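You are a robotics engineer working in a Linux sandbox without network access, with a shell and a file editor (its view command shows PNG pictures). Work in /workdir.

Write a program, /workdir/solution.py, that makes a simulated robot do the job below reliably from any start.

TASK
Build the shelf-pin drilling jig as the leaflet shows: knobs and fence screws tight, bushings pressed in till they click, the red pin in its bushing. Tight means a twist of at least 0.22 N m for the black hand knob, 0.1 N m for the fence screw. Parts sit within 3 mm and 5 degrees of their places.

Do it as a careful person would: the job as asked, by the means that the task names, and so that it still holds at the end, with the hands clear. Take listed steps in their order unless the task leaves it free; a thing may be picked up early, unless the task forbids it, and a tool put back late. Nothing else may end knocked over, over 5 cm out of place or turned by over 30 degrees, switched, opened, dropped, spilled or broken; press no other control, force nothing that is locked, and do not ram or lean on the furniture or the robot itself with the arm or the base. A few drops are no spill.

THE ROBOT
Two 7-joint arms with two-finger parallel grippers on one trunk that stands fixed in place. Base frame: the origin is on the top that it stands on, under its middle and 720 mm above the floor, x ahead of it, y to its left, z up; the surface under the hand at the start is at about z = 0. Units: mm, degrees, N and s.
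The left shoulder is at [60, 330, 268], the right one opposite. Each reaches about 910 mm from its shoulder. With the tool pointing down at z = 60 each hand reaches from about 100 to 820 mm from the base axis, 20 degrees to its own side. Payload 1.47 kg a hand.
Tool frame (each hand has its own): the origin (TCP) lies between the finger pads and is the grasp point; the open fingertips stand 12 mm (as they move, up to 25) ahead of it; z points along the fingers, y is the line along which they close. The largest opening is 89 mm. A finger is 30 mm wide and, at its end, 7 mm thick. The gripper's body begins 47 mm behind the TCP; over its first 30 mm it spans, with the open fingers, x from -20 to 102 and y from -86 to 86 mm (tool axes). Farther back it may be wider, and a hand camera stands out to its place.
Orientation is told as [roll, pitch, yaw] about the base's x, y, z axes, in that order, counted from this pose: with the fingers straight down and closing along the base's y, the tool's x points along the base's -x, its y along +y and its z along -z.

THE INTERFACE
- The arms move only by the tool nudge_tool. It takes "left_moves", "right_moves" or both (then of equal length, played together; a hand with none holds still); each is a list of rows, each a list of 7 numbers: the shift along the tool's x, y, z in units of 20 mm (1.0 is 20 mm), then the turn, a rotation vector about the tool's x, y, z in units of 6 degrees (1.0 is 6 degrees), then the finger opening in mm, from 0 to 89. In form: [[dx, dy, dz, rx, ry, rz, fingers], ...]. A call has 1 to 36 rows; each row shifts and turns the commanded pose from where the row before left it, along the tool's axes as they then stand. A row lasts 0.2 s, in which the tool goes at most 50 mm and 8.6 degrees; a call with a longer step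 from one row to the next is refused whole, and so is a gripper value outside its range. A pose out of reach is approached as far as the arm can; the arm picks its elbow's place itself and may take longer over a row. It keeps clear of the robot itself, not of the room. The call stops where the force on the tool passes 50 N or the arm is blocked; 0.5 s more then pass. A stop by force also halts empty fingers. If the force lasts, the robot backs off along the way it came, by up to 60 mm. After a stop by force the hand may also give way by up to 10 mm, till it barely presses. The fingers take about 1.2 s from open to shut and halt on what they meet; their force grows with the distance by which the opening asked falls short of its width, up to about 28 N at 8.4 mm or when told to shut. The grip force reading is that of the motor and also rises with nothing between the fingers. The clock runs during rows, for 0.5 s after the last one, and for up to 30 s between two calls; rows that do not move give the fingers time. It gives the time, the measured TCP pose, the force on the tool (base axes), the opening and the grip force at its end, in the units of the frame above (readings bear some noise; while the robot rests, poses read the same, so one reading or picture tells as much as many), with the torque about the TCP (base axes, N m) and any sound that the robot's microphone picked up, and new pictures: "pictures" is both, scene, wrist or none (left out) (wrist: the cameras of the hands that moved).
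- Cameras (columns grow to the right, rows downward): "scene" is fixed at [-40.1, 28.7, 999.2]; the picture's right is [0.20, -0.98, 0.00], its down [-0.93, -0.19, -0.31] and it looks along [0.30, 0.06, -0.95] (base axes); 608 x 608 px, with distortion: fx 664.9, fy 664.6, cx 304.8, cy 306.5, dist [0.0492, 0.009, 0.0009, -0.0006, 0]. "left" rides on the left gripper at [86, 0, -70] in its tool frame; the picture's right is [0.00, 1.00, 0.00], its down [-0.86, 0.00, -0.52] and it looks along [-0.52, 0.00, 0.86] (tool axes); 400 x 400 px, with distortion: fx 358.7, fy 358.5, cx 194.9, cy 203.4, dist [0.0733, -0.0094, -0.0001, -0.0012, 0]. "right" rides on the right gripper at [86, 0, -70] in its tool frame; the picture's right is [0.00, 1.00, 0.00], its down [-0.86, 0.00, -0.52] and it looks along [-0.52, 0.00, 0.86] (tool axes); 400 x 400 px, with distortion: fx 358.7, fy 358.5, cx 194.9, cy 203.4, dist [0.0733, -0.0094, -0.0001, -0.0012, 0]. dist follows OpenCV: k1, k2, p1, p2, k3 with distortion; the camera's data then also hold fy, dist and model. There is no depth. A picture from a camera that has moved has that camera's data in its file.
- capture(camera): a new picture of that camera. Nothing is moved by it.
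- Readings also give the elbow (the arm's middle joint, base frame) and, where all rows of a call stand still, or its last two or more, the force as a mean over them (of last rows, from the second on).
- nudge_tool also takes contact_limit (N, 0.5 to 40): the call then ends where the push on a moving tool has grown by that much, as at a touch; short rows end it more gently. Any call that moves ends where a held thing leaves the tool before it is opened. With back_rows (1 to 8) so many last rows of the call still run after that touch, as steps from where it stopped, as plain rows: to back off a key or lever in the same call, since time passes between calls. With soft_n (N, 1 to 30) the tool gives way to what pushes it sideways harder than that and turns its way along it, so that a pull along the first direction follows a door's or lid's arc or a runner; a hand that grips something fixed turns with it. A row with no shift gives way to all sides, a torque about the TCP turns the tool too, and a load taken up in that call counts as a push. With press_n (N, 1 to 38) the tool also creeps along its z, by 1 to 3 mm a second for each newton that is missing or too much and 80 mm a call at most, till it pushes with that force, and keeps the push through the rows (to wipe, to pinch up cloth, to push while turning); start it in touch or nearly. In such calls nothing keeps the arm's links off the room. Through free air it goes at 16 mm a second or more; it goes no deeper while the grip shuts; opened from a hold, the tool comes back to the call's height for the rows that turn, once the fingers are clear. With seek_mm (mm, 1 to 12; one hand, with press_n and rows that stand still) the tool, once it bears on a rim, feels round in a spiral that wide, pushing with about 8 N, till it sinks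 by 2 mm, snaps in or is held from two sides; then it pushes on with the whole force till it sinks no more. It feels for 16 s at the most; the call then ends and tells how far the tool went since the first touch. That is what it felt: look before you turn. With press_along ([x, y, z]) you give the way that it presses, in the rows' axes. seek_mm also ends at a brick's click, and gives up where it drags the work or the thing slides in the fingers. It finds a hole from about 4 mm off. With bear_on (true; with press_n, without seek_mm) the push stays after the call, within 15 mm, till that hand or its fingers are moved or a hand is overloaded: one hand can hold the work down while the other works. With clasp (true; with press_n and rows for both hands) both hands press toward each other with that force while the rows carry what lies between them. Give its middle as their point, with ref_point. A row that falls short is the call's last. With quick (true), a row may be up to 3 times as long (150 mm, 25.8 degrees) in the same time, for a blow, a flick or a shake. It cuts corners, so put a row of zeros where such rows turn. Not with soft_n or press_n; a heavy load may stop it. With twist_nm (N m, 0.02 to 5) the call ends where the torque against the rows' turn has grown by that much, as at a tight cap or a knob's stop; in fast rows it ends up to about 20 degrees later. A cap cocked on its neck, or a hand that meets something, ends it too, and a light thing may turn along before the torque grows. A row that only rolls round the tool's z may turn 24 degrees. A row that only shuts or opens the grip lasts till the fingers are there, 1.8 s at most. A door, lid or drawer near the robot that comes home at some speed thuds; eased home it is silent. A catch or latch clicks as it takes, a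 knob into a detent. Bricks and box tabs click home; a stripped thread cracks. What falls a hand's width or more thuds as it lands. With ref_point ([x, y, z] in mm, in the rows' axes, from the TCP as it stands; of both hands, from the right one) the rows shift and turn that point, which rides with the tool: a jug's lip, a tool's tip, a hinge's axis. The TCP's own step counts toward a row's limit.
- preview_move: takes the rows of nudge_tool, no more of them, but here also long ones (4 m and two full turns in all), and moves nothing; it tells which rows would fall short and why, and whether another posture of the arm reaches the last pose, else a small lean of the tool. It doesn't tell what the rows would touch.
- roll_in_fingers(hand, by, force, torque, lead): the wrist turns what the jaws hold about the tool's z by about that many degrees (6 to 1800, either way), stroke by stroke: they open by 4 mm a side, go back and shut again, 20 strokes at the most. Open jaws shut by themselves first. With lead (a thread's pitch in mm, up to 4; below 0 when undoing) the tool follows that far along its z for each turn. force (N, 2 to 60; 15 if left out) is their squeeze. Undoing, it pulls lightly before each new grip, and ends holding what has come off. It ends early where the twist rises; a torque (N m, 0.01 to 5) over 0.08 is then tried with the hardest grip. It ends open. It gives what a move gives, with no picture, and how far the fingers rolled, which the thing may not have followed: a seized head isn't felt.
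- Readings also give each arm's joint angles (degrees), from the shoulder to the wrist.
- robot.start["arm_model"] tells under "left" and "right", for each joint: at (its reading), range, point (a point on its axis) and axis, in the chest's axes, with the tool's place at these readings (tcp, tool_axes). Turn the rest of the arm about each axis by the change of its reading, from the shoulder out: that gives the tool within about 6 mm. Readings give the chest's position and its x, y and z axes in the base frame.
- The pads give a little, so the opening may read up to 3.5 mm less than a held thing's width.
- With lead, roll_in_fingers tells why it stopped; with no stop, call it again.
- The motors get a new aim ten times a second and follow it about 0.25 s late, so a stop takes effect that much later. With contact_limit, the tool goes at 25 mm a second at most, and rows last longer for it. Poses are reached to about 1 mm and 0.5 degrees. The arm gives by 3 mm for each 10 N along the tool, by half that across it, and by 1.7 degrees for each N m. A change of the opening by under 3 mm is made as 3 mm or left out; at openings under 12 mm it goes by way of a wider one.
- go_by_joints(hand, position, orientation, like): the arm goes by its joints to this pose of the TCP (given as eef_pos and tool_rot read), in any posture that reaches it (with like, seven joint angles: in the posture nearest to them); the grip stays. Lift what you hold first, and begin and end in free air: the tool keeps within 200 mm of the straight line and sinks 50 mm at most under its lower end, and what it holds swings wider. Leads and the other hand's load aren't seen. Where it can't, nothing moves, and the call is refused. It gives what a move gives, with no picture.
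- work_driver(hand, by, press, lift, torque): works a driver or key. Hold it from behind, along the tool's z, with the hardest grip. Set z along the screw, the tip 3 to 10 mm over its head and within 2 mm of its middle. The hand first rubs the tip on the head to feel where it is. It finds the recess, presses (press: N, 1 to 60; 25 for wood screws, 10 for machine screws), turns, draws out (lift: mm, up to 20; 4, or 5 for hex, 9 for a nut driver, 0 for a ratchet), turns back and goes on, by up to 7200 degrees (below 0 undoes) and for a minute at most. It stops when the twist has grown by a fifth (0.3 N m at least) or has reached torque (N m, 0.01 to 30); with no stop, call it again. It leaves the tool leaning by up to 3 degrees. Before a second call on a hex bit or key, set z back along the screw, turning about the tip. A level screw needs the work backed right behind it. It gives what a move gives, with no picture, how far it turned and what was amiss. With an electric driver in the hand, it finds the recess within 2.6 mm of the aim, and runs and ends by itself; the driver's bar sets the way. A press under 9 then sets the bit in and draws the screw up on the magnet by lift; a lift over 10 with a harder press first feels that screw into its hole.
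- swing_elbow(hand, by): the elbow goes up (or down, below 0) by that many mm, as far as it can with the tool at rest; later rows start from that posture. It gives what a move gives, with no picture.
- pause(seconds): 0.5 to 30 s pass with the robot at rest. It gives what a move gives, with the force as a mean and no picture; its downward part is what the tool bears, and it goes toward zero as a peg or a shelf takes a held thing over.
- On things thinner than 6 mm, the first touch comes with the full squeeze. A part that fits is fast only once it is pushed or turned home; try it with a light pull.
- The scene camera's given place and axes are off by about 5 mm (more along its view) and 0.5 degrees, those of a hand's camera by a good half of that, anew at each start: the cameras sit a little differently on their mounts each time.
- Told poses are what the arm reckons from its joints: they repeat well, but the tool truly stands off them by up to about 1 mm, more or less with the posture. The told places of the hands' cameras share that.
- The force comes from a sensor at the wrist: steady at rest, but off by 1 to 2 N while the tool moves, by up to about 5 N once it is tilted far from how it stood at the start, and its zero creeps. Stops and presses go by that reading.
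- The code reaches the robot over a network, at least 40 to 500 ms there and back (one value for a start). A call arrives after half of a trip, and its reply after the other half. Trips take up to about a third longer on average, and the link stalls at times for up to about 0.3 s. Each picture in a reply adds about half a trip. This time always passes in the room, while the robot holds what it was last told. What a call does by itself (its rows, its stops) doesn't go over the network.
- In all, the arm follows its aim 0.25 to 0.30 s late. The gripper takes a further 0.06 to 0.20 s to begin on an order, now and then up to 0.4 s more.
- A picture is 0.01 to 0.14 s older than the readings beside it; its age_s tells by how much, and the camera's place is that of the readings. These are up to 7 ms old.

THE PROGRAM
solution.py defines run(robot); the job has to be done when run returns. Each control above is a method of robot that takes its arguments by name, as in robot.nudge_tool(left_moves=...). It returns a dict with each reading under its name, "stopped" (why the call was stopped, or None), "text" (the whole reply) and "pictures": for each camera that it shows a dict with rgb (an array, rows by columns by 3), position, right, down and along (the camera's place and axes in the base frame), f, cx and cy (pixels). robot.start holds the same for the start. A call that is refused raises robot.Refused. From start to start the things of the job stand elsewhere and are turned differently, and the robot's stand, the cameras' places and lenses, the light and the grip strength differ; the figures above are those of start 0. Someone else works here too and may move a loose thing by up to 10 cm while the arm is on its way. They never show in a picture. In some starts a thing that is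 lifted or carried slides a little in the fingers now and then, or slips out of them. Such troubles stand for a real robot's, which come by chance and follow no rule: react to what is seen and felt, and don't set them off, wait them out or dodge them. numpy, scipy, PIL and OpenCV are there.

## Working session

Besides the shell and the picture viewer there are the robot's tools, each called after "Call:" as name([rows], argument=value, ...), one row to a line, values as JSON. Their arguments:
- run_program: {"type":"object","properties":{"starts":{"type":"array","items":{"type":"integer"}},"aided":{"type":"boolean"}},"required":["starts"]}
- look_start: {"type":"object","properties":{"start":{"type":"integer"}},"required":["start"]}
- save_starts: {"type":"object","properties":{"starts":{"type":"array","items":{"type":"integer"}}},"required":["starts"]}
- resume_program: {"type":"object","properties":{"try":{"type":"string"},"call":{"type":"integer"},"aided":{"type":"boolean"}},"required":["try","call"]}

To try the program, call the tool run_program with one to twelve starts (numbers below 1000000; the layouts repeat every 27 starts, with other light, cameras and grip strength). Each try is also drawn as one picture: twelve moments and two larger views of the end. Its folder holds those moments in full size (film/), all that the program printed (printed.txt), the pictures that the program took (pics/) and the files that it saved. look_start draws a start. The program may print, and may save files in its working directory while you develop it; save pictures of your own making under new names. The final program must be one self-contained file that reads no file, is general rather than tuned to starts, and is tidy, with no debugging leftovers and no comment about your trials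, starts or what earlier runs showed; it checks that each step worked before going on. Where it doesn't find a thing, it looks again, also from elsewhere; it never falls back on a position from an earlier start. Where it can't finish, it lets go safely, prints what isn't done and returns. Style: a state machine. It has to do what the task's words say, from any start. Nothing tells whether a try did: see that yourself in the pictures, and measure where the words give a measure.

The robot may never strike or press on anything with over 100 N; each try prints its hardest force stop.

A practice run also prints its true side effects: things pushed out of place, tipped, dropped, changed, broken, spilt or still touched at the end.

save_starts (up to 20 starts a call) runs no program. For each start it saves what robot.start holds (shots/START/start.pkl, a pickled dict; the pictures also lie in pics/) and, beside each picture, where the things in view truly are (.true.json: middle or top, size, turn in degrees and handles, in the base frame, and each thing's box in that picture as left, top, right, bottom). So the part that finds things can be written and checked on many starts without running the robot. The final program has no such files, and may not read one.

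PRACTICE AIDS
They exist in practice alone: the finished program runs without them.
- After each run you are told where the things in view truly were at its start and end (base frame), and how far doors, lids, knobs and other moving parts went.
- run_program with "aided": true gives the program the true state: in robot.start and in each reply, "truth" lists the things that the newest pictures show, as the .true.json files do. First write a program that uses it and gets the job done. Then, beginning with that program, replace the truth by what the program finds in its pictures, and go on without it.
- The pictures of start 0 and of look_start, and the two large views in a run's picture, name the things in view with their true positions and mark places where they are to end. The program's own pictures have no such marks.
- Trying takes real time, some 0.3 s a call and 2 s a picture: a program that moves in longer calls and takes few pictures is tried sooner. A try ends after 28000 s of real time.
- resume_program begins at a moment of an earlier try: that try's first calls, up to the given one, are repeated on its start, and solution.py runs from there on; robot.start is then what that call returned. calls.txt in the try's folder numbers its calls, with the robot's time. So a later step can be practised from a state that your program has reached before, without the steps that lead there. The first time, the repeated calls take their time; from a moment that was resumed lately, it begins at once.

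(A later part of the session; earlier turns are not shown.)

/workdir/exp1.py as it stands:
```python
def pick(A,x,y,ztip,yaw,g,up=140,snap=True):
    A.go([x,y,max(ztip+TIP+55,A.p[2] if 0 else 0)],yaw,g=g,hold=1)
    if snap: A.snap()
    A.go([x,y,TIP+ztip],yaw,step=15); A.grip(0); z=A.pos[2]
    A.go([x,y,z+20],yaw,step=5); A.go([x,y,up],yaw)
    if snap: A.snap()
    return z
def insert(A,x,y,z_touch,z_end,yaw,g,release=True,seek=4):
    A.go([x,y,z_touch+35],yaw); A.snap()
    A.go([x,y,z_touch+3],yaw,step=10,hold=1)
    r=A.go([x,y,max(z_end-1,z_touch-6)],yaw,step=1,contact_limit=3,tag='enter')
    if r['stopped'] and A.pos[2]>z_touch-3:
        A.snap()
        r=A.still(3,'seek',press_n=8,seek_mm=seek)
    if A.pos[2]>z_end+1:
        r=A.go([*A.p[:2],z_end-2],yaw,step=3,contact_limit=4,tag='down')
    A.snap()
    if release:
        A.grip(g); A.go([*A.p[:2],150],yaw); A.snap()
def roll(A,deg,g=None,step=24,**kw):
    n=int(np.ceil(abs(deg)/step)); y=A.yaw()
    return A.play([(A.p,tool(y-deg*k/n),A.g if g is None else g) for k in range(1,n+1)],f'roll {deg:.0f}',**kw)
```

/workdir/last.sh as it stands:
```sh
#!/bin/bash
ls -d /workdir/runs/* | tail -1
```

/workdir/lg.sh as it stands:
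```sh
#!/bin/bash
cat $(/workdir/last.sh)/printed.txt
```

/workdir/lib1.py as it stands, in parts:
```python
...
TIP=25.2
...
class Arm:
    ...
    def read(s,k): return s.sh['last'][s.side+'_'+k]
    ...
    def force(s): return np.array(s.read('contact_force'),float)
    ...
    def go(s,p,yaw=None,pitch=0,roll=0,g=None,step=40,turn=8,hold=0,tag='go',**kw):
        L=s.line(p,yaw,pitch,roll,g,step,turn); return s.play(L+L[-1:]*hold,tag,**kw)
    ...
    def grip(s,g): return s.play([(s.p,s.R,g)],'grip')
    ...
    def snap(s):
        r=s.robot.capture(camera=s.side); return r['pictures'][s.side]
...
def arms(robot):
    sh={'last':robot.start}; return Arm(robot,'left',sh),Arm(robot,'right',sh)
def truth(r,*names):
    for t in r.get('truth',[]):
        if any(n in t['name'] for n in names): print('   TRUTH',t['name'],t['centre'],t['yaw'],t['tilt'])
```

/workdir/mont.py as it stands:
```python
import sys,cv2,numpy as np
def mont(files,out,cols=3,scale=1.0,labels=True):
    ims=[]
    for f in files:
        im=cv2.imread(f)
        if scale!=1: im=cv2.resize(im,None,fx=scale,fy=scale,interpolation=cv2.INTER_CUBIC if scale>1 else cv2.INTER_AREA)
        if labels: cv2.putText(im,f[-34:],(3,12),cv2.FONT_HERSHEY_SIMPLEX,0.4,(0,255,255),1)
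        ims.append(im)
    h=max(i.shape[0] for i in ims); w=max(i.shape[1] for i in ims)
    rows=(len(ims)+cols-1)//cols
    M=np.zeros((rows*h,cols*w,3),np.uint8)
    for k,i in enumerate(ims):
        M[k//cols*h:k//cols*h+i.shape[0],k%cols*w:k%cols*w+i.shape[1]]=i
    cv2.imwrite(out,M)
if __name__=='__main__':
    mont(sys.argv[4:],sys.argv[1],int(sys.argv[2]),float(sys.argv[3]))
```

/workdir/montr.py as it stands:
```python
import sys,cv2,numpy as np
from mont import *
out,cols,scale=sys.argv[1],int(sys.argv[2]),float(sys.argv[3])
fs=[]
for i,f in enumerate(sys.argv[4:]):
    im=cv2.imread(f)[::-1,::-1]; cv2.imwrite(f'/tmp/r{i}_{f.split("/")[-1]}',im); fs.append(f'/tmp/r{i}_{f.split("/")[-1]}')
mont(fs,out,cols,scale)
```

```bash
cd /workdir && ./lg.sh | grep -v '^left_\|^right_' | cut -c1-220; ls runs/016_start0/pics | grep png | tail -8; python montr.py m1.png 3 1 $(ls runs/016_start0/pics/*left.png | tail -6)
```

```text
 368.0 r grip: [244.6, -17.6, 66.3] [0.1, -0.3, 88.2] F [0.0, -0.3, -0.1] T [0.06, 0.0, -0.03] w 54.8 0.1 j7 102.8  
 369.2 r go: [245.4, -18.4, 160.6] [-0.2, -0.2, 88.2] F [0.0, -0.1, 0.4] T [0.04, 0.01, -0.02] w 54.8 0.0 j7 107.0  
 372.2 r go: [245.9, -200.2, 301.0] [-0.3, -0.1, -179.9] F [0.6, -0.7, 0.1] T [0.12, 0.1, -0.03] w 54.8 0.1 j7 13.1  
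 373.5 l go: [252.4, 186.9, 171.1] [0.1, 0.1, 143.1] F [0.3, 0.0, 0.4] T [0.0, 0.06, -0.01] w 44.0 0.0 j7 -9.6  
 377.3 l go: [254.6, 265.6, 151.0] [0.0, -0.4, -89.9] F [0.2, -0.4, 0.0] T [0.07, 0.04, -0.01] w 35.9 0.1 j7 84.4  
   TRUTH jig base [270.0, 61.0, 37.0] -92.0 0
   TRUTH guide bar [248.0, 62.0, 47.0] -92.0 0
 378.7 l go: [254.2, 264.9, 107.2] [-0.1, -0.3, -90.1] F [0.0, -0.1, 0.0] T [0.03, 0.02, -0.01] w 35.9 0.0 j7 84.3  
 380.5 l go: [254.4, 265.0, 52.2] [-0.1, -0.3, -90.1] F [0.2, 0.1, 0.2] T [-0.02, 0.05, 0.0] w 35.9 0.0 j7 92.2  
 382.0 l grip: [254.3, 265.0, 52.2] [-0.1, -0.3, -90.1] F [0.1, 0.2, 0.0] T [-0.03, 0.03, 0.0] w 18.1 27.7 j7 92.2  
 383.6 l go: [254.3, 265.0, 73.6] [-0.1, -0.3, -90.1] F [0.4, -0.3, -0.3] T [0.04, 0.07, -0.01] w 18.1 28.0 j7 92.5  
 384.7 l go: [254.1, 265.8, 140.7] [-0.1, -0.3, -90.0] F [0.1, -0.6, -0.3] T [0.09, 0.03, -0.01] w 18.1 27.5 j7 92.7  
 386.2 l go: [249.8, 140.9, 141.7] [-0.1, -0.2, -90.1] F [0.1, -0.4, -0.4] T [0.06, 0.04, -0.01] w 18.1 28.0 j7 110.5  
 387.2 l go: [250.7, 142.2, 111.6] [-0.1, -0.3, -90.1] F [0.1, -0.1, -0.3] T [0.02, 0.03, -0.01] w 18.1 28.3 j7 110.0  
 388.3 l go: [250.9, 142.0, 104.0] [-0.1, -0.3, -90.1] F [0.1, -0.1, -0.5] T [0.02, 0.03, -0.01] w 18.1 27.1 j7 110.0  
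 392.9 l enter: [251.1, 141.7, 85.5] [-0.1, -0.3, -90.1] F [0.0, -0.2, 0.4] T [0.04, 0.01, 0.0] w 18.1 28.2 j7 110.0 stopped in row 21 (left hand): the force on the tool changed by as much as was asked; the commanded pos
 394.0 l push: [251.2, 141.4, 85.5] [-0.2, 0.2, -90.1] F [-0.2, 0.9, 3.0] T [0.0, 0.05, -0.01] w 18.1 28.2 j7 110.5  
 395.1 l push: [251.3, 141.3, 85.4] [-0.2, 0.3, -90.1] F [-2.4, 3.1, 9.2] T [0.05, 0.1, 0.0] w 18.1 28.2 j7 110.6  
 396.1 l push: [251.3, 141.3, 85.4] [-0.2, 0.3, -90.1] F [-3.4, 4.1, 12.2] T [0.06, 0.15, 0.0] w 18.1 27.7 j7 110.6  
 397.0 l push: [251.3, 141.4, 85.0] [-0.3, 0.3, -90.1] F [-4.8, 5.1, 16.8] T [0.12, 0.19, 0.0] w 18.1 27.9 j7 110.6  
 398.0 l push: [251.4, 140.8, 83.4] [-0.3, 0.3, -90.1] F [-5.4, 4.4, 16.6] T [0.13, 0.18, 0.0] w 18.1 28.3 j7 110.6  
 399.0 l push: [251.5, 140.9, 82.4] [-0.2, 0.2, -90.1] F [-5.7, 3.0, 17.0] T [0.1, 0.22, 0.01] w 18.1 28.3 j7 110.6  
 400.0 l push: [251.2, 140.5, 81.3] [-0.2, 0.2, -90.1] F [-5.9, 2.9, 17.0] T [0.11, 0.2, 0.01] w 18.1 27.9 j7 110.6  
 401.0 l push: [251.2, 140.5, 81.1] [-0.2, 0.1, -90.1] F [-8.0, 5.5, 22.7] T [0.11, 0.15, 0.01] w 18.1 27.8 j7 110.6  
 402.0 l push: [251.2, 140.5, 81.0] [-0.1, 0.1, -90.1] F [-9.2, 6.9, 26.3] T [0.1, 0.15, 0.02] w 18.1 28.0 j7 110.6  
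 403.0 l push: [251.2, 140.4, 81.0] [-0.1, 0.1, -90.1] F [-10.3, 7.9, 29.4] T [0.12, 0.15, 0.02] w 18.1 27.7 j7 110.6  
 404.0 l push: [251.3, 140.4, 81.0] [-0.1, 0.1, -90.1] F [-12.2, 10.0, 35.3] T [0.14, 0.18, 0.01] w 18.1 28.3 j7 110.6  
time_s: 404.0
left joints allow a turn about the tool's z of: [350.0, -80.0]
chest position: [-0.2, -0.0, 268.1]
chest axes: [[1.0, 0.0, 0.0003], [0.0, 1.0, 0.0002], [-0.0003, -0.0002, 1.0]]
 406.2 l grip: [251.2, 140.5, 81.3] [-0.2, 0.2, -90.1] F [0.0, -0.5, 0.2] T [0.08, 0.03, -0.01] w 35.9 0.0 j7 110.7  
 407.2 l go: [250.1, 142.6, 139.5] [0.1, 0.0, -90.0] F [-0.1, 0.4, -0.3] T [-0.05, 0.0, -0.01] w 35.9 0.1 j7 110.6  
   TRUTH guide bar [248.0, 62.0, 47.0] -92.0 0
   TRUTH drill bushing [254.0, 365.0, 21.0] -90.0 0
   TRUTH drill bushing [254.0, 315.0, 21.0] -90.0 0
   TRUTH drill bushing [251.0, 142.0, 54.0] -90.0 0
Traceback (most recent call last):
  File "solution.py", line 22, in run
    truth(robot.capture(camera='scene'),'bushing','bar')
    ~~~~~^^^^^^^^^^^^^^^^^^^^^^^^^^^^^^^^^^^^^^^^^^^^^^^
  File "<string>", line 66, in truth
KeyError: 'yaw'
333_scene.png
335_left.png
340_left.png
343_left.png
346_left.png
359_left.png
362_left.png
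363_scene.png
```

View /workdir/m1.png

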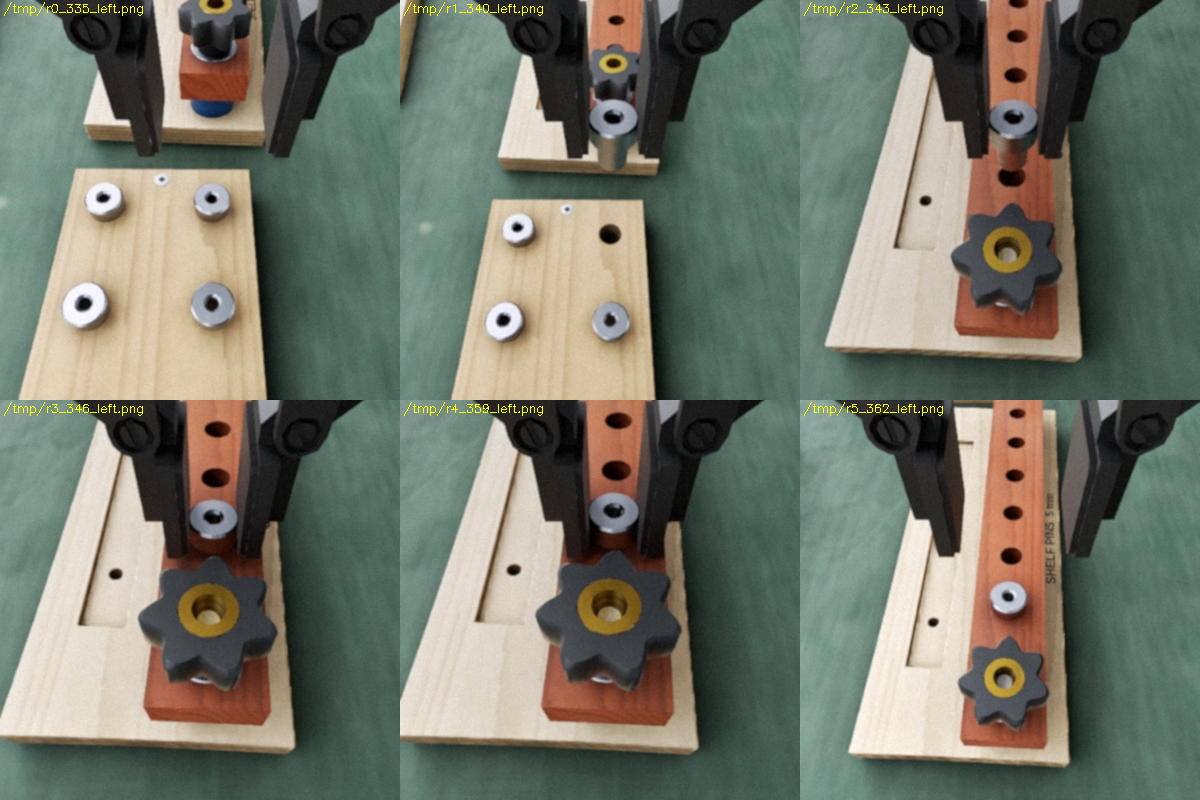

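```bash
cd /workdir && sed -i "s/t\['centre'\],t\['yaw'\],t\['tilt'\]/t['centre'],t.get('yaw'),t.get('tilt')/" lib1.py && cat > solution.py <<'EOF'
exec(open('/workdir/lib1.py').read()); exec(open('/workdir/exp1.py').read())
def find(r,name):
    return [t for t in r.get('truth',[]) if name in t['name']]
def run(robot):
    L,R=arms(robot); L.g=36
    h=np.array([250.8,142])
    L.go([*h,100],-90,g=0,hold=4)
    r=L.go([*h,88],-90,step=1,contact_limit=3,tag='touch')
    for k in range(14):
        r=L.go([*h,L.p[2]-1],-90,hold=1,tag='push')
        if abs(L.force[2])>40: break
    L.go([*h,140],-90); L.snap()
    truth(robot.capture(camera='scene'),'bushing','bar')
    c=np.array([248,62.]); a=np.radians(-92); u=-np.array([np.cos(a),np.sin(a)])
    # second bushing: drop then press
    pick(L,306,265,27,-90,36)
    h=c+u*48
    L.go([*h,140],-90); L.go([*h,110],-90,hold=1); L.snap()
    r=L.go([*h,TIP+56],-90,step=1,contact_limit=3,tag='enter')
    L.grip(30); L.go([*h,105],-90); L.snap(); L.grip(0)
    truth(robot.capture(camera='scene'),'bushing','bar')
    r=L.go([*h,85],-90,step=1,contact_limit=3,tag='touch')
    r=L.go([*h,70],-90,step=1,contact_limit=35,tag='press'); print(r['text'])
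    L.go([*h,140],-90); L.snap()
    truth(robot.capture(camera='scene'),'bushing','bar')
EOF
```

```text
(no output)
```

Call:
resume_program(try="runs/016_start0", call=361, aided=true)

```text
refused: call: 1 to 315 in that try
```

```bash
cd /workdir && ./lg.sh | grep -v '^left_\|^right_' | cut -c1-260
```

```text
 368.0 r grip: [244.6, -17.6, 66.3] [0.1, -0.3, 88.2] F [0.0, -0.3, -0.1] T [0.06, 0.0, -0.03] w 54.8 0.1 j7 102.8  
 369.2 r go: [245.4, -18.4, 160.6] [-0.2, -0.2, 88.2] F [0.0, -0.1, 0.4] T [0.04, 0.01, -0.02] w 54.8 0.0 j7 107.0  
 372.2 r go: [245.9, -200.2, 301.0] [-0.3, -0.1, -179.9] F [0.6, -0.7, 0.1] T [0.12, 0.1, -0.03] w 54.8 0.1 j7 13.1  
 373.5 l go: [252.4, 186.9, 171.1] [0.1, 0.1, 143.1] F [0.3, 0.0, 0.4] T [0.0, 0.06, -0.01] w 44.0 0.0 j7 -9.6  
 377.3 l go: [254.6, 265.6, 151.0] [0.0, -0.4, -89.9] F [0.2, -0.4, 0.0] T [0.07, 0.04, -0.01] w 35.9 0.1 j7 84.4  
   TRUTH jig base [270.0, 61.0, 37.0] -92.0 0
   TRUTH guide bar [248.0, 62.0, 47.0] -92.0 0
 378.7 l go: [254.2, 264.9, 107.2] [-0.1, -0.3, -90.1] F [0.0, -0.1, 0.0] T [0.03, 0.02, -0.01] w 35.9 0.0 j7 84.3  
 380.5 l go: [254.4, 265.0, 52.2] [-0.1, -0.3, -90.1] F [0.2, 0.1, 0.2] T [-0.02, 0.05, 0.0] w 35.9 0.0 j7 92.2  
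 382.0 l grip: [254.3, 265.0, 52.2] [-0.1, -0.3, -90.1] F [0.1, 0.2, 0.0] T [-0.03, 0.03, 0.0] w 18.1 27.7 j7 92.2  
 383.6 l go: [254.3, 265.0, 73.6] [-0.1, -0.3, -90.1] F [0.4, -0.3, -0.3] T [0.04, 0.07, -0.01] w 18.1 28.0 j7 92.5  
 384.7 l go: [254.1, 265.8, 140.7] [-0.1, -0.3, -90.0] F [0.1, -0.6, -0.3] T [0.09, 0.03, -0.01] w 18.1 27.5 j7 92.7  
 386.2 l go: [249.8, 140.9, 141.7] [-0.1, -0.2, -90.1] F [0.1, -0.4, -0.4] T [0.06, 0.04, -0.01] w 18.1 28.0 j7 110.5  
 387.2 l go: [250.7, 142.2, 111.6] [-0.1, -0.3, -90.1] F [0.1, -0.1, -0.3] T [0.02, 0.03, -0.01] w 18.1 28.3 j7 110.0  
 388.3 l go: [250.9, 142.0, 104.0] [-0.1, -0.3, -90.1] F [0.1, -0.1, -0.5] T [0.02, 0.03, -0.01] w 18.1 27.1 j7 110.0  
 392.9 l enter: [251.1, 141.7, 85.5] [-0.1, -0.3, -90.1] F [0.0, -0.2, 0.4] T [0.04, 0.01, 0.0] w 18.1 28.2 j7 110.0 stopped in row 21 (left hand): the force on the tool changed by as much as was asked; the commanded pose now l 
 394.0 l push: [251.2, 141.4, 85.5] [-0.2, 0.2, -90.1] F [-0.2, 0.9, 3.0] T [0.0, 0.05, -0.01] w 18.1 28.2 j7 110.5  
 395.1 l push: [251.3, 141.3, 85.4] [-0.2, 0.3, -90.1] F [-2.4, 3.1, 9.2] T [0.05, 0.1, 0.0] w 18.1 28.2 j7 110.6  
 396.1 l push: [251.3, 141.3, 85.4] [-0.2, 0.3, -90.1] F [-3.4, 4.1, 12.2] T [0.06, 0.15, 0.0] w 18.1 27.7 j7 110.6  
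 397.0 l push: [251.3, 141.4, 85.0] [-0.3, 0.3, -90.1] F [-4.8, 5.1, 16.8] T [0.12, 0.19, 0.0] w 18.1 27.9 j7 110.6  
 398.0 l push: [251.4, 140.8, 83.4] [-0.3, 0.3, -90.1] F [-5.4, 4.4, 16.6] T [0.13, 0.18, 0.0] w 18.1 28.3 j7 110.6  
 399.0 l push: [251.5, 140.9, 82.4] [-0.2, 0.2, -90.1] F [-5.7, 3.0, 17.0] T [0.1, 0.22, 0.01] w 18.1 28.3 j7 110.6  
 400.0 l push: [251.2, 140.5, 81.3] [-0.2, 0.2, -90.1] F [-5.9, 2.9, 17.0] T [0.11, 0.2, 0.01] w 18.1 27.9 j7 110.6  
 401.0 l push: [251.2, 140.5, 81.1] [-0.2, 0.1, -90.1] F [-8.0, 5.5, 22.7] T [0.11, 0.15, 0.01] w 18.1 27.8 j7 110.6  
 402.0 l push: [251.2, 140.5, 81.0] [-0.1, 0.1, -90.1] F [-9.2, 6.9, 26.3] T [0.1, 0.15, 0.02] w 18.1 28.0 j7 110.6  
 403.0 l push: [251.2, 140.4, 81.0] [-0.1, 0.1, -90.1] F [-10.3, 7.9, 29.4] T [0.12, 0.15, 0.02] w 18.1 27.7 j7 110.6  
 404.0 l push: [251.3, 140.4, 81.0] [-0.1, 0.1, -90.1] F [-12.2, 10.0, 35.3] T [0.14, 0.18, 0.01] w 18.1 28.3 j7 110.6  
time_s: 404.0
left joints allow a turn about the tool's z of: [350.0, -80.0]
chest position: [-0.2, -0.0, 268.1]
chest axes: [[1.0, 0.0, 0.0003], [0.0, 1.0, 0.0002], [-0.0003, -0.0002, 1.0]]
 406.2 l grip: [251.2, 140.5, 81.3] [-0.2, 0.2, -90.1] F [0.0, -0.5, 0.2] T [0.08, 0.03, -0.01] w 35.9 0.0 j7 110.7  
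 407.2 l go: [250.1, 142.6, 139.5] [0.1, 0.0, -90.0] F [-0.1, 0.4, -0.3] T [-0.05, 0.0, -0.01] w 35.9 0.1 j7 110.6  
   TRUTH guide bar [248.0, 62.0, 47.0] -92.0 0
   TRUTH drill bushing [254.0, 365.0, 21.0] -90.0 0
   TRUTH drill bushing [254.0, 315.0, 21.0] -90.0 0
   TRUTH drill bushing [251.0, 142.0, 54.0] -90.0 0
Traceback (most recent call last):
  File "solution.py", line 22, in run
    truth(robot.capture(camera='scene'),'bushing','bar')
    ~~~~~^^^^^^^^^^^^^^^^^^^^^^^^^^^^^^^^^^^^^^^^^^^^^^^
  File "<string>", line 66, in truth
KeyError: 'yaw'
```

Call:
resume_program(try="runs/016_start0", call=315, aided=true)

```text
start 0: the program ran to its end; ended at 455 s after 40 calls; force stops 0; side effects: none; picture: runs/017_start0/film.png
truly, at the start (base frame, mm): jig base middle [270.0, 60.0, 37.0], turned -90.0 degrees; guide bar middle [373.0, 77.0, 9.0], turned -91.0 degrees; jig fence middle [446.0, 43.0, 10.0], turned -82.0 degrees; jig spacer middle [382.0, 282.0, 10.0], turned -81.0 degrees; fender washer middle [254.0, -165.0, 29.0], turned -90.0 degrees; jig spacer middle [350.0, 346.0, 10.0], turned -115.0 degrees; fender washer middle [254.0, -225.0, 29.0], turned -77.0 degrees; index pin middle [306.0, -245.0, 26.0], turned -90.0 degrees; drill bushing middle [254.0, 365.0, 21.0], turned -90.0 degrees; drill bushing middle [254.0, 315.0, 21.0], turned -90.0 degrees; drill bushing middle [254.0, 265.0, 21.0], turned -90.0 degrees; drill bushing middle [306.0, 365.0, 21.0], turned -90.0 degrees; drill bushing middle [306.0, 315.0, 21.0], turned -90.0 degrees; drill bushing middle [306.0, 265.0, 21.0], turned -90.0 degrees; black hand knob middle [444.0, 220.0, 11.0], turned -88.0 degrees; fence screw middle [306.0, -145.0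, 21.0], turned -90.0 degrees
truly, at the end (base frame, mm): jig base middle [270.0, 61.0, 37.0], turned -92.0 degrees; guide bar middle [249.0, 62.0, 47.0], turned -92.0 degrees; jig fence middle [446.0, 43.0, 10.0], turned -82.0 degrees; jig spacer middle [244.0, -63.0, 28.0], turned -83.0 degrees; fender washer middle [244.0, -63.0, 57.0], turned -76.0 degrees; index pin middle [306.0, -245.0, 26.0], turned -90.0 degrees; drill bushing middle [254.0, 315.0, 21.0], turned -90.0 degrees; drill bushing middle [251.0, 142.0, 53.0], turned -90.0 degrees; drill bushing middle [250.0, 110.0, 53.0], turned -85.0 degrees; black hand knob middle [254.0, 186.0, 69.0], turned 44.0 degrees; fence screw middle [306.0, -145.0, 21.0], turned -90.0 degrees; black hand knob middle [440.0, 309.0, 11.0], turned -65.0 degrees; fence screw middle [306.0, -195.0, 21.0], turned -90.0 degrees; orange electric screwdriver middle [404.0, -202.0, 159.0], turned -90.0 degrees; orange electric screwdriver direction bar middle [399.0, -202.0, 108.0], slid to 5.0 (shut -5.0, open 5.0); jig leaflet middle [585.0, 124.0, 133.0], turned -89.0 degrees
truly, parts that move: orange electric screwdriver direction bar slides from -5 (shut) to 5 (open) mm: 5 at the start, 5 to 5 on the way, 5 at the end
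 by as much as was asked; the commanded pose now l 
 444.0 l grip: [250.5, 110.1, 97.8] [-0.1, 0.1, -90.0] F [0.1, -0.2, -0.1] T [0.02, 0.03, 0.0] w 30.0 0.2 j7 114.4  
 444.8 l go: [249.1, 110.1, 105.4] [0.1, -0.4, -90.0] F [0.0, -0.1, -0.1] T [0.01, 0.02, 0.0] w 30.0 0.1 j7 114.0  
 446.3 l grip: [249.2, 109.9, 105.5] [0.0, -0.4, -90.0] F [0.1, 0.0, -0.1] T [0.0, 0.03, 0.0] w 0.0 22.6 j7 114.0  
   TRUTH guide bar [248.0, 62.0, 47.0] -92.0 0
   TRUTH drill bushing [251.0, 142.0, 53.0] -90.0 0
   TRUTH drill bushing [250.0, 110.0, 54.0] -85.0 0
   TRUTH orange electric screwdriver direction bar [399.0, -202.0, 108.0] None None
   TRUTH pressure bar [283.0, 520.0, 15.0] -90.0 0
 450.3 l touch: [249.3, 110.3, 90.7] [0.0, -0.4, -90.0] F [0.2, 0.0, 0.4] T [0.02, 0.07, 0.0] w 0.0 22.2 j7 114.2 stopped in row 17 (left hand): the force on the tool changed by as much as was asked; the commanded pose now l 
 453.7 l press: [249.7, 109.2, 89.4] [0.1, 0.1, -89.9] F [-0.3, 0.0, 1.4] T [0.03, 0.03, 0.0] w 0.0 23.0 j7 114.9 stopped in row 14 (left hand): the force on the tool changed by as much as was asked; the commanded pose now l {'heard': 'snap'}
time_s: 453.7
left_eef_pos: [249.7, 109.2, 89.4]
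left_tool_rot: [0.1, 0.1, -89.9]
left_contact_force: [-0.3, 0.0, 1.4]
left_wrist_torque: [0.03, 0.03, 0.0]
left_gripper_width: 0.0
left_finger_force: 23.0
left_joint angles: [4.1, -29.9, 50.3, 161.6, 33.4, 43.7, 114.9]
left_elbow: [-58.9, 298.0, 538.8]
right_eef_pos: [246.1, -200.1, 300.6]
right_tool_rot: [-0.1, -0.1, 179.9]
right_contact_force: [0.0, -0.3, -0.2]
right_wrist_torque: [0.07, 0.02, -0.03]
right_gripper_width: 54.8
right_finger_force: 0.0
right_joint angles: [1.5, -56.0, 20.2, 144.2, 16.8, 90.2, 13.3]
right_elbow: [-156.0, -317.9, 472.9]
left joints allow a turn about the tool's z of: [360.0, -80.0]
chest position: [-0.1, -0.0, 268.1]
chest axes: [[1.0, 0.0, 0.0], [0.0, 1.0, 0.0], [0.0, 0.0, 1.0]]
heard: snap
stopped in row 14 (left hand): the force on the tool changed by as much as was asked; the commanded pose now lies on the row's line, as far along as the tool got
 454.6 l go: [248.7, 111.2, 139.1] [0.2, 0.0, -89.9] F [0.2, -0.4, 0.4] T [0.06, 0.04, 0.0] w 0.0 22.4 j7 114.4  
   TRUTH guide bar [249.0, 62.0, 47.0] -92.0 0
   TRUTH drill bushing [254.0, 315.0, 21.0] -90.0 0
   TRUTH drill bushing [251.0, 142.0, 53.0] -90.0 0
   TRUTH drill bushing [250.0, 110.0, 53.0] -85.0 0
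   TRUTH orange electric screwdriver direction bar [399.0, -202.0, 108.0] None None
```

```bash
cd /workdir && ./lg.sh | grep -v '^left_\|^right_' | cut -c1-230
```

```text
 409.3 l go: [251.3, 141.8, 100.1] [0.0, 0.1, -90.0] F [-0.1, -0.3, 0.0] T [0.06, 0.0, 0.0] w 0.0 22.3 j7 110.5  
 412.1 l touch: [251.3, 141.4, 90.6] [0.0, 0.1, -90.0] F [0.4, -0.4, 0.5] T [0.02, 0.06, 0.0] w 0.0 22.1 j7 110.5 stopped in row 11 (left hand): the force on the tool changed by as much as was asked; the commanded pose now l 
 413.1 l push: [251.4, 141.8, 90.5] [0.0, 0.0, -90.0] F [0.2, -1.6, 2.4] T [0.0, 0.05, 0.0] w 0.0 22.0 j7 110.3  
 414.1 l push: [251.4, 141.7, 90.5] [0.0, 0.1, -90.0] F [-1.1, 0.5, 6.2] T [0.03, 0.09, 0.0] w 0.0 22.3 j7 110.4  
 415.1 l push: [251.4, 141.8, 90.4] [0.0, 0.0, -90.1] F [-2.2, -0.7, 8.3] T [0.01, 0.11, 0.0] w 0.0 22.4 j7 110.3  
 416.1 l push: [251.4, 141.5, 90.4] [0.0, 0.1, -90.1] F [-3.3, 0.1, 11.3] T [0.06, 0.14, 0.0] w 0.0 22.3 j7 110.4  
 417.1 l push: [251.5, 141.5, 90.3] [-0.1, 0.1, -90.1] F [-4.3, 0.8, 14.1] T [0.08, 0.15, 0.0] w 0.0 22.5 j7 110.4  
 418.1 l push: [251.5, 141.4, 90.3] [-0.1, 0.1, -90.1] F [-5.3, 1.7, 17.0] T [0.11, 0.16, 0.01] w 0.0 22.2 j7 110.4  
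 419.1 l push: [251.4, 141.3, 90.3] [0.1, 0.2, -90.0] F [-3.8, 3.1, 19.1] T [0.16, 0.16, 0.01] w 0.0 22.1 j7 110.6  
 420.1 l push: [251.6, 141.2, 90.2] [-0.1, 0.2, -90.1] F [-6.8, 3.6, 22.6] T [0.16, 0.24, 0.0] w 0.0 22.2 j7 110.5  
 421.1 l push: [251.5, 141.2, 90.2] [0.0, 0.3, -90.1] F [-5.5, 5.4, 24.8] T [0.2, 0.2, 0.0] w 0.0 21.9 j7 110.7  
 422.1 l push: [251.7, 141.4, 89.4] [-0.1, 0.2, -90.1] F [-8.4, 5.6, 26.2] T [0.17, 0.29, -0.02] w 0.0 22.1 j7 110.4  {'heard': 'snap'}
 423.1 l push: [251.7, 141.4, 89.4] [0.1, 0.2, -90.1] F [-6.4, 6.9, 27.8] T [0.17, 0.26, -0.02] w 0.0 21.8 j7 110.5  
 424.1 l push: [251.8, 141.3, 89.4] [-0.1, 0.2, -90.1] F [-10.2, 6.9, 31.3] T [0.19, 0.3, 0.0] w 0.0 22.2 j7 110.5  
 425.1 l push: [251.8, 141.3, 89.4] [0.0, 0.2, -90.1] F [-8.4, 8.7, 33.5] T [0.22, 0.29, -0.01] w 0.0 21.5 j7 110.6  
 426.1 l push: [251.8, 141.3, 89.4] [0.0, 0.2, -90.1] F [-9.1, 9.8, 36.4] T [0.22, 0.33, -0.01] w 0.0 21.7 j7 110.6  
 427.8 l go: [251.4, 141.7, 140.5] [0.0, 0.1, -90.0] F [-0.2, -0.2, -0.2] T [0.03, -0.01, -0.01] w 0.0 22.2 j7 110.6  
   TRUTH guide bar [248.0, 62.0, 47.0] -92.0 0
   TRUTH drill bushing [254.0, 365.0, 21.0] -90.0 0
   TRUTH drill bushing [254.0, 315.0, 21.0] -90.0 0
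   TRUTH drill bushing [251.0, 142.0, 53.0] -90.0 0
   TRUTH orange electric screwdriver direction bar [399.0, -202.0, 108.0] None None
 429.7 l go: [306.6, 264.8, 107.0] [-0.1, 0.1, -90.0] F [-0.1, 0.0, 0.1] T [-0.01, 0.01, 0.0] w 35.9 0.1 j7 90.1  
 431.2 l go: [306.9, 264.8, 52.0] [-0.1, 0.1, -90.0] F [0.1, -0.3, 0.1] T [0.05, 0.04, -0.01] w 35.9 0.1 j7 90.6  
 432.6 l grip: [306.7, 264.8, 52.0] [-0.1, 0.1, -90.0] F [-0.3, -0.2, 0.1] T [0.04, 0.05, -0.01] w 18.1 28.1 j7 90.6  
 433.9 l go: [306.4, 264.7, 71.5] [0.0, 0.1, -90.0] F [0.1, -0.3, -0.3] T [0.04, 0.03, 0.0] w 18.1 27.9 j7 90.3  
 434.9 l go: [306.3, 264.8, 139.8] [0.0, 0.1, -90.1] F [0.4, -0.2, -0.1] T [0.02, 0.07, 0.0] w 18.1 28.2 j7 90.1  
 437.4 l go: [250.7, 111.1, 139.8] [-0.1, 0.1, -90.0] F [0.0, 0.0, -0.2] T [0.01, 0.01, 0.0] w 18.1 28.0 j7 114.2  
 438.4 l go: [250.0, 110.9, 110.1] [0.0, 0.1, -90.0] F [0.2, -0.2, -0.2] T [0.04, 0.04, 0.0] w 18.1 28.0 j7 114.3  
 442.0 l enter: [250.5, 110.1, 97.9] [-0.1, 0.1, -90.0] F [0.1, -0.4, 0.1] T [0.02, 0.05, 0.0] w 18.1 27.8 j7 114.4 stopped in row 15 (left hand): the force on the tool changed by as much as was asked; the commanded pose now l 
 444.0 l grip: [250.5, 110.1, 97.8] [-0.1, 0.1, -90.0] F [0.1, -0.2, -0.1] T [0.02, 0.03, 0.0] w 30.0 0.2 j7 114.4  
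 444.8 l go: [249.1, 110.1, 105.4] [0.1, -0.4, -90.0] F [0.0, -0.1, -0.1] T [0.01, 0.02, 0.0] w 30.0 0.1 j7 114.0  
 446.3 l grip: [249.2, 109.9, 105.5] [0.0, -0.4, -90.0] F [0.1, 0.0, -0.1] T [0.0, 0.03, 0.0] w 0.0 22.6 j7 114.0  
   TRUTH guide bar [248.0, 62.0, 47.0] -92.0 0
   TRUTH drill bushing [251.0, 142.0, 53.0] -90.0 0
   TRUTH drill bushing [250.0, 110.0, 54.0] -85.0 0
   TRUTH orange electric screwdriver direction bar [399.0, -202.0, 108.0] None None
   TRUTH pressure bar [283.0, 520.0, 15.0] -90.0 0
 450.3 l touch: [249.3, 110.3, 90.7] [0.0, -0.4, -90.0] F [0.2, 0.0, 0.4] T [0.02, 0.07, 0.0] w 0.0 22.2 j7 114.2 stopped in row 17 (left hand): the force on the tool changed by as much as was asked; the commanded pose now l 
 453.7 l press: [249.7, 109.2, 89.4] [0.1, 0.1, -89.9] F [-0.3, 0.0, 1.4] T [0.03, 0.03, 0.0] w 0.0 23.0 j7 114.9 stopped in row 14 (left hand): the force on the tool changed by as much as was asked; the commanded pose now l {'hea
time_s: 453.7
left joints allow a turn about the tool's z of: [360.0, -80.0]
chest position: [-0.1, -0.0, 268.1]
chest axes: [[1.0, 0.0, 0.0], [0.0, 1.0, 0.0], [0.0, 0.0, 1.0]]
heard: snap
stopped in row 14 (left hand): the force on the tool changed by as much as was asked; the commanded pose now lies on the row's line, as far along as the tool got
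 454.6 l go: [248.7, 111.2, 139.1] [0.2, 0.0, -89.9] F [0.2, -0.4, 0.4] T [0.06, 0.04, 0.0] w 0.0 22.4 j7 114.4  
   TRUTH guide bar [249.0, 62.0, 47.0] -92.0 0
   TRUTH drill bushing [254.0, 315.0, 21.0] -90.0 0
   TRUTH drill bushing [251.0, 142.0, 53.0] -90.0 0
   TRUTH drill bushing [250.0, 110.0, 53.0] -85.0 0
   TRUTH orange electric screwdriver direction bar [399.0, -202.0, 108.0] None None
```

```bash
cd /workdir && tail -1 runs/017_start0/calls.txt && cat > solution.py <<'EOF'
exec(open('/workdir/lib1.py').read()); exec(open('/workdir/exp1.py').read())
def run(robot):
    L,R=arms(robot); L.g=0; R.g=55
    L.go([280,330,300],-90)
    c=np.array([270.2,61.]); a=np.radians(-91.8); u=-np.array([np.cos(a),np.sin(a)]); n=np.array([u[1],-u[0]])
    R.go([280,-200,260],0)
    pick(R,306,-245,36,0,36)
    R.go([260,-100,160],-90); h=np.array([251,141.8])
    R.go([*h,160],-90); R.go([*h,130],-90,hold=1); R.snap()
    R.go([*h,70],-90,step=1,contact_limit=3,tag='enter'); R.snap()
    R.grip(30); R.go([*h,170],-90); R.snap()
    truth(robot.capture(camera='scene'),'pin')
    R.go([446,43,170],-82)
    pick(R,446,43,8,-82,40,up=150)
    h=c+25*n
    R.go([*h,150],-91.8); R.go([*h,110],-91.8,hold=1); R.snap()
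    R.go([*h,60],-91.8,step=3,contact_limit=3,tag='enter'); R.snap()
    R.go([*h,40],-91.8,step=1,contact_limit=3,tag='enter'); R.snap()
    R.grip(27); R.go([*R.p[:2],130],-91.8,step=10,contact_limit=4); R.snap()
    truth(robot.capture(camera='scene'),'fence','base')
EOF
```

```text
355 454.8 s capture
```

Call:
resume_program(try="runs/017_start0", call=355, aided=true)

```text
start 0: the program ran to its end; ended at 506 s after 38 calls; force stops 0; side effects: none; picture: runs/018_start0/film.png
truly, at the start (base frame, mm): jig base middle [270.0, 60.0, 37.0], turned -90.0 degrees; guide bar middle [373.0, 77.0, 9.0], turned -91.0 degrees; jig fence middle [446.0, 43.0, 10.0], turned -82.0 degrees; jig spacer middle [382.0, 282.0, 10.0], turned -81.0 degrees; fender washer middle [254.0, -165.0, 29.0], turned -90.0 degrees; jig spacer middle [350.0, 346.0, 10.0], turned -115.0 degrees; fender washer middle [254.0, -225.0, 29.0], turned -77.0 degrees; index pin middle [306.0, -245.0, 26.0], turned -90.0 degrees; drill bushing middle [254.0, 365.0, 21.0], turned -90.0 degrees; drill bushing middle [254.0, 315.0, 21.0], turned -90.0 degrees; drill bushing middle [254.0, 265.0, 21.0], turned -90.0 degrees; drill bushing middle [306.0, 365.0, 21.0], turned -90.0 degrees; drill bushing middle [306.0, 315.0, 21.0], turned -90.0 degrees; drill bushing middle [306.0, 265.0, 21.0], turned -90.0 degrees; black hand knob middle [444.0, 220.0, 11.0], turned -88.0 degrees; fence screw middle [306.0, -145.0, 21.0], turned -90.0 degrees
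truly, at the end (base frame, mm): jig base middle [270.0, 61.0, 37.0], turned -92.0 degrees; guide bar middle [249.0, 62.0, 47.0], turned -92.0 degrees; jig fence middle [295.0, 60.0, 24.0], turned -92.0 degrees; fender washer middle [244.0, -63.0, 57.0], turned -76.0 degrees; index pin middle [252.0, 142.0, 59.0], turned -167.0 degrees; drill bushing middle [254.0, 365.0, 21.0], turned -90.0 degrees; drill bushing middle [254.0, 315.0, 21.0], turned -90.0 degrees; drill bushing middle [251.0, 142.0, 53.0], turned -90.0 degrees; drill bushing middle [306.0, 365.0, 21.0], turned -90.0 degrees; drill bushing middle [306.0, 315.0, 21.0], turned -90.0 degrees; drill bushing middle [250.0, 110.0, 53.0], turned -85.0 degrees; black hand knob middle [254.0, 186.0, 69.0], turned 44.0 degrees; fence screw middle [306.0, -145.0, 21.0], turned -90.0 degrees; black hand knob middle [440.0, 309.0, 11.0], turned -65.0 degrees; fence screw middle [306.0, -195.0, 21.0], turned -90.0 degrees; orange electric screwdriver middle [404.0, -202.0, 159.0], turned -90.0 degrees
truly, parts that move: orange electric screwdriver direction bar slides from -5 (shut) to 5 (open) mm: 5 at the start, 5 to 5 on the way, 5 at the end
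28.1 j7 -43.4  
 474.6 r go: [250.4, 142.6, 159.8] [-0.1, 0.0, -89.9] F [0.1, -0.4, -0.3] T [0.06, 0.02, -0.02] w 18.1 28.1 j7 -18.7  
 475.6 r go: [250.5, 141.5, 129.4] [-0.1, 0.0, -90.0] F [0.0, -0.3, -0.3] T [0.05, 0.0, -0.01] w 18.1 27.8 j7 -17.8  
 478.7 r enter: [251.1, 143.1, 120.8] [-0.1, 0.3, -90.0] F [-0.1, 2.1, 0.5] T [0.22, 0.04, -0.02] w 18.1 27.7 j7 -17.6 stopped in row 12 (right hand): the force on the tool changed by as much as was asked; the commanded pose now  
 479.8 r grip: [251.2, 141.9, 120.9] [-0.1, 0.3, -90.0] F [0.0, -0.3, -0.1] T [0.05, 0.01, -0.02] w 29.7 0.0 j7 -17.7  
 480.8 r go: [249.9, 140.2, 169.7] [0.0, -0.2, -90.0] F [0.0, -0.3, -0.4] T [0.06, 0.02, -0.04] w 29.7 0.1 j7 -18.8  
   TRUTH index pin [252.0, 142.0, 59.0] -167.0 0
 483.0 r go: [445.6, 41.9, 171.0] [-0.1, -0.2, -82.0] F [-0.2, -0.1, -0.4] T [0.01, -0.04, -0.01] w 29.7 0.0 j7 -51.4  
 484.4 r go: [445.8, 41.6, 88.9] [0.0, -0.2, -82.1] F [0.0, -0.3, -0.2] T [0.05, 0.01, -0.02] w 39.7 0.1 j7 -49.7  
 485.9 r go: [446.1, 41.7, 33.8] [0.0, -0.2, -82.1] F [0.3, 0.0, -0.1] T [0.02, 0.04, -0.03] w 39.7 0.1 j7 -48.4  
 487.3 r grip: [445.7, 41.5, 33.5] [-0.1, -0.2, -82.1] F [0.3, -0.1, -0.2] T [0.09, 0.02, -0.04] w 20.0 28.3 j7 -48.4  
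 488.9 r go: [446.3, 41.8, 54.0] [-0.1, -0.2, -82.1] F [0.3, -0.2, -0.8] T [0.05, 0.04, -0.02] w 20.0 28.0 j7 -48.8  
 490.1 r go: [445.1, 41.7, 150.5] [-0.2, -0.3, -82.1] F [0.1, -0.7, -0.6] T [0.1, 0.03, -0.04] w 20.0 28.4 j7 -50.6  
 491.6 r go: [294.2, 59.0, 150.8] [0.0, -0.1, -91.8] F [0.0, -0.5, -0.3] T [0.09, 0.01, -0.02] w 20.0 28.3 j7 -28.2  
 492.6 r go: [295.1, 59.1, 110.5] [-0.1, -0.2, -91.8] F [0.1, -0.5, -0.7] T [0.07, 0.01, -0.02] w 20.0 28.1 j7 -26.8  
 496.7 r enter: [295.5, 59.0, 61.3] [-0.1, -0.2, -91.8] F [0.0, -0.3, -0.6] T [0.05, 0.02, -0.02] w 20.0 27.5 j7 -24.3  
 500.1 r enter: [295.2, 58.8, 50.5] [-0.1, -0.3, -91.9] F [-0.3, 0.0, -0.2] T [-0.03, 0.03, -0.07] w 20.0 28.3 j7 -24.6 stopped in row 13 (right hand): the force on the tool changed by as much as was asked; the commanded pose now  
 501.7 r grip: [295.1, 59.0, 50.4] [0.1, -0.3, -91.9] F [0.1, -0.2, -0.2] T [0.04, 0.01, -0.02] w 27.3 0.1 j7 -24.2  
 505.5 r go: [294.6, 59.1, 130.0] [0.2, -0.1, -91.9] F [-0.1, -0.5, -0.2] T [0.08, -0.01, -0.02] w 27.3 0.0 j7 -27.5  
   TRUTH jig base [270.0, 61.0, 37.0] -92.0 0
   TRUTH jig fence [295.0, 60.0, 24.0] -92.0 0
   TRUTH fence screw [306.0, -145.0, 21.0] -90.0 0
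   TRUTH fence screw [306.0, -195.0, 21.0] -90.0 0
```

```bash
cd /workdir && ./lg.sh | grep -v '^left_\|^right_' | cut -c1-170; python montr.py m1.png 4 1 $(ls $(./last.sh)/pics/*right.png | tail -11)
```

```text
 456.9 l go: [281.0, 330.3, 299.9] [-0.2, -0.3, -90.0] F [0.6, -0.1, 0.0] T [0.01, 0.09, 0.0] w 0.0 22.5 j7 85.3  
 462.1 r go: [280.0, -199.8, 259.7] [0.1, 0.2, -0.1] F [-0.2, -0.2, -0.1] T [0.04, -0.02, -0.02] w 54.8 0.2 j7 -135.5  
 463.6 r go: [305.7, -244.4, 115.5] [0.1, 0.2, -0.2] F [0.0, -0.3, -0.2] T [0.05, 0.0, -0.01] w 35.6 0.1 j7 -142.3  
 465.1 r go: [305.7, -244.6, 60.2] [0.0, 0.1, -0.2] F [0.2, -0.3, -0.4] T [0.05, 0.0, -0.01] w 35.6 0.1 j7 -142.6  
 466.7 r grip: [305.7, -244.5, 60.1] [0.0, 0.0, -0.2] F [-0.1, -0.4, -0.5] T [0.06, -0.01, -0.02] w 18.1 28.1 j7 -142.4  
 468.1 r go: [305.8, -244.5, 79.6] [0.0, 0.0, -0.2] F [0.1, -0.5, -0.5] T [0.09, 0.02, -0.02] w 18.1 28.3 j7 -142.2  
 469.3 r go: [305.9, -244.7, 139.9] [0.0, -0.1, -0.1] F [0.3, -0.2, -0.9] T [0.04, 0.04, -0.03] w 18.1 27.5 j7 -142.3  
 472.4 r go: [260.1, -99.4, 159.6] [0.0, 0.0, -90.1] F [0.0, -0.6, -0.1] T [0.1, 0.01, -0.01] w 18.1 28.1 j7 -43.4  
 474.6 r go: [250.4, 142.6, 159.8] [-0.1, 0.0, -89.9] F [0.1, -0.4, -0.3] T [0.06, 0.02, -0.02] w 18.1 28.1 j7 -18.7  
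 475.6 r go: [250.5, 141.5, 129.4] [-0.1, 0.0, -90.0] F [0.0, -0.3, -0.3] T [0.05, 0.0, -0.01] w 18.1 27.8 j7 -17.8  
 478.7 r enter: [251.1, 143.1, 120.8] [-0.1, 0.3, -90.0] F [-0.1, 2.1, 0.5] T [0.22, 0.04, -0.02] w 18.1 27.7 j7 -17.6 stopped in row 12 (right hand): the force on the to
 479.8 r grip: [251.2, 141.9, 120.9] [-0.1, 0.3, -90.0] F [0.0, -0.3, -0.1] T [0.05, 0.01, -0.02] w 29.7 0.0 j7 -17.7  
 480.8 r go: [249.9, 140.2, 169.7] [0.0, -0.2, -90.0] F [0.0, -0.3, -0.4] T [0.06, 0.02, -0.04] w 29.7 0.1 j7 -18.8  
   TRUTH index pin [252.0, 142.0, 59.0] -167.0 0
 483.0 r go: [445.6, 41.9, 171.0] [-0.1, -0.2, -82.0] F [-0.2, -0.1, -0.4] T [0.01, -0.04, -0.01] w 29.7 0.0 j7 -51.4  
 484.4 r go: [445.8, 41.6, 88.9] [0.0, -0.2, -82.1] F [0.0, -0.3, -0.2] T [0.05, 0.01, -0.02] w 39.7 0.1 j7 -49.7  
 485.9 r go: [446.1, 41.7, 33.8] [0.0, -0.2, -82.1] F [0.3, 0.0, -0.1] T [0.02, 0.04, -0.03] w 39.7 0.1 j7 -48.4  
 487.3 r grip: [445.7, 41.5, 33.5] [-0.1, -0.2, -82.1] F [0.3, -0.1, -0.2] T [0.09, 0.02, -0.04] w 20.0 28.3 j7 -48.4  
 488.9 r go: [446.3, 41.8, 54.0] [-0.1, -0.2, -82.1] F [0.3, -0.2, -0.8] T [0.05, 0.04, -0.02] w 20.0 28.0 j7 -48.8  
 490.1 r go: [445.1, 41.7, 150.5] [-0.2, -0.3, -82.1] F [0.1, -0.7, -0.6] T [0.1, 0.03, -0.04] w 20.0 28.4 j7 -50.6  
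 491.6 r go: [294.2, 59.0, 150.8] [0.0, -0.1, -91.8] F [0.0, -0.5, -0.3] T [0.09, 0.01, -0.02] w 20.0 28.3 j7 -28.2  
 492.6 r go: [295.1, 59.1, 110.5] [-0.1, -0.2, -91.8] F [0.1, -0.5, -0.7] T [0.07, 0.01, -0.02] w 20.0 28.1 j7 -26.8  
 496.7 r enter: [295.5, 59.0, 61.3] [-0.1, -0.2, -91.8] F [0.0, -0.3, -0.6] T [0.05, 0.02, -0.02] w 20.0 27.5 j7 -24.3  
 500.1 r enter: [295.2, 58.8, 50.5] [-0.1, -0.3, -91.9] F [-0.3, 0.0, -0.2] T [-0.03, 0.03, -0.07] w 20.0 28.3 j7 -24.6 stopped in row 13 (right hand): the force on the t
 501.7 r grip: [295.1, 59.0, 50.4] [0.1, -0.3, -91.9] F [0.1, -0.2, -0.2] T [0.04, 0.01, -0.02] w 27.3 0.1 j7 -24.2  
 505.5 r go: [294.6, 59.1, 130.0] [0.2, -0.1, -91.9] F [-0.1, -0.5, -0.2] T [0.08, -0.01, -0.02] w 27.3 0.0 j7 -27.5  
   TRUTH jig base [270.0, 61.0, 37.0] -92.0 0
   TRUTH jig fence [295.0, 60.0, 24.0] -92.0 0
   TRUTH fence screw [306.0, -145.0, 21.0] -90.0 0
   TRUTH fence screw [306.0, -195.0, 21.0] -90.0 0
```

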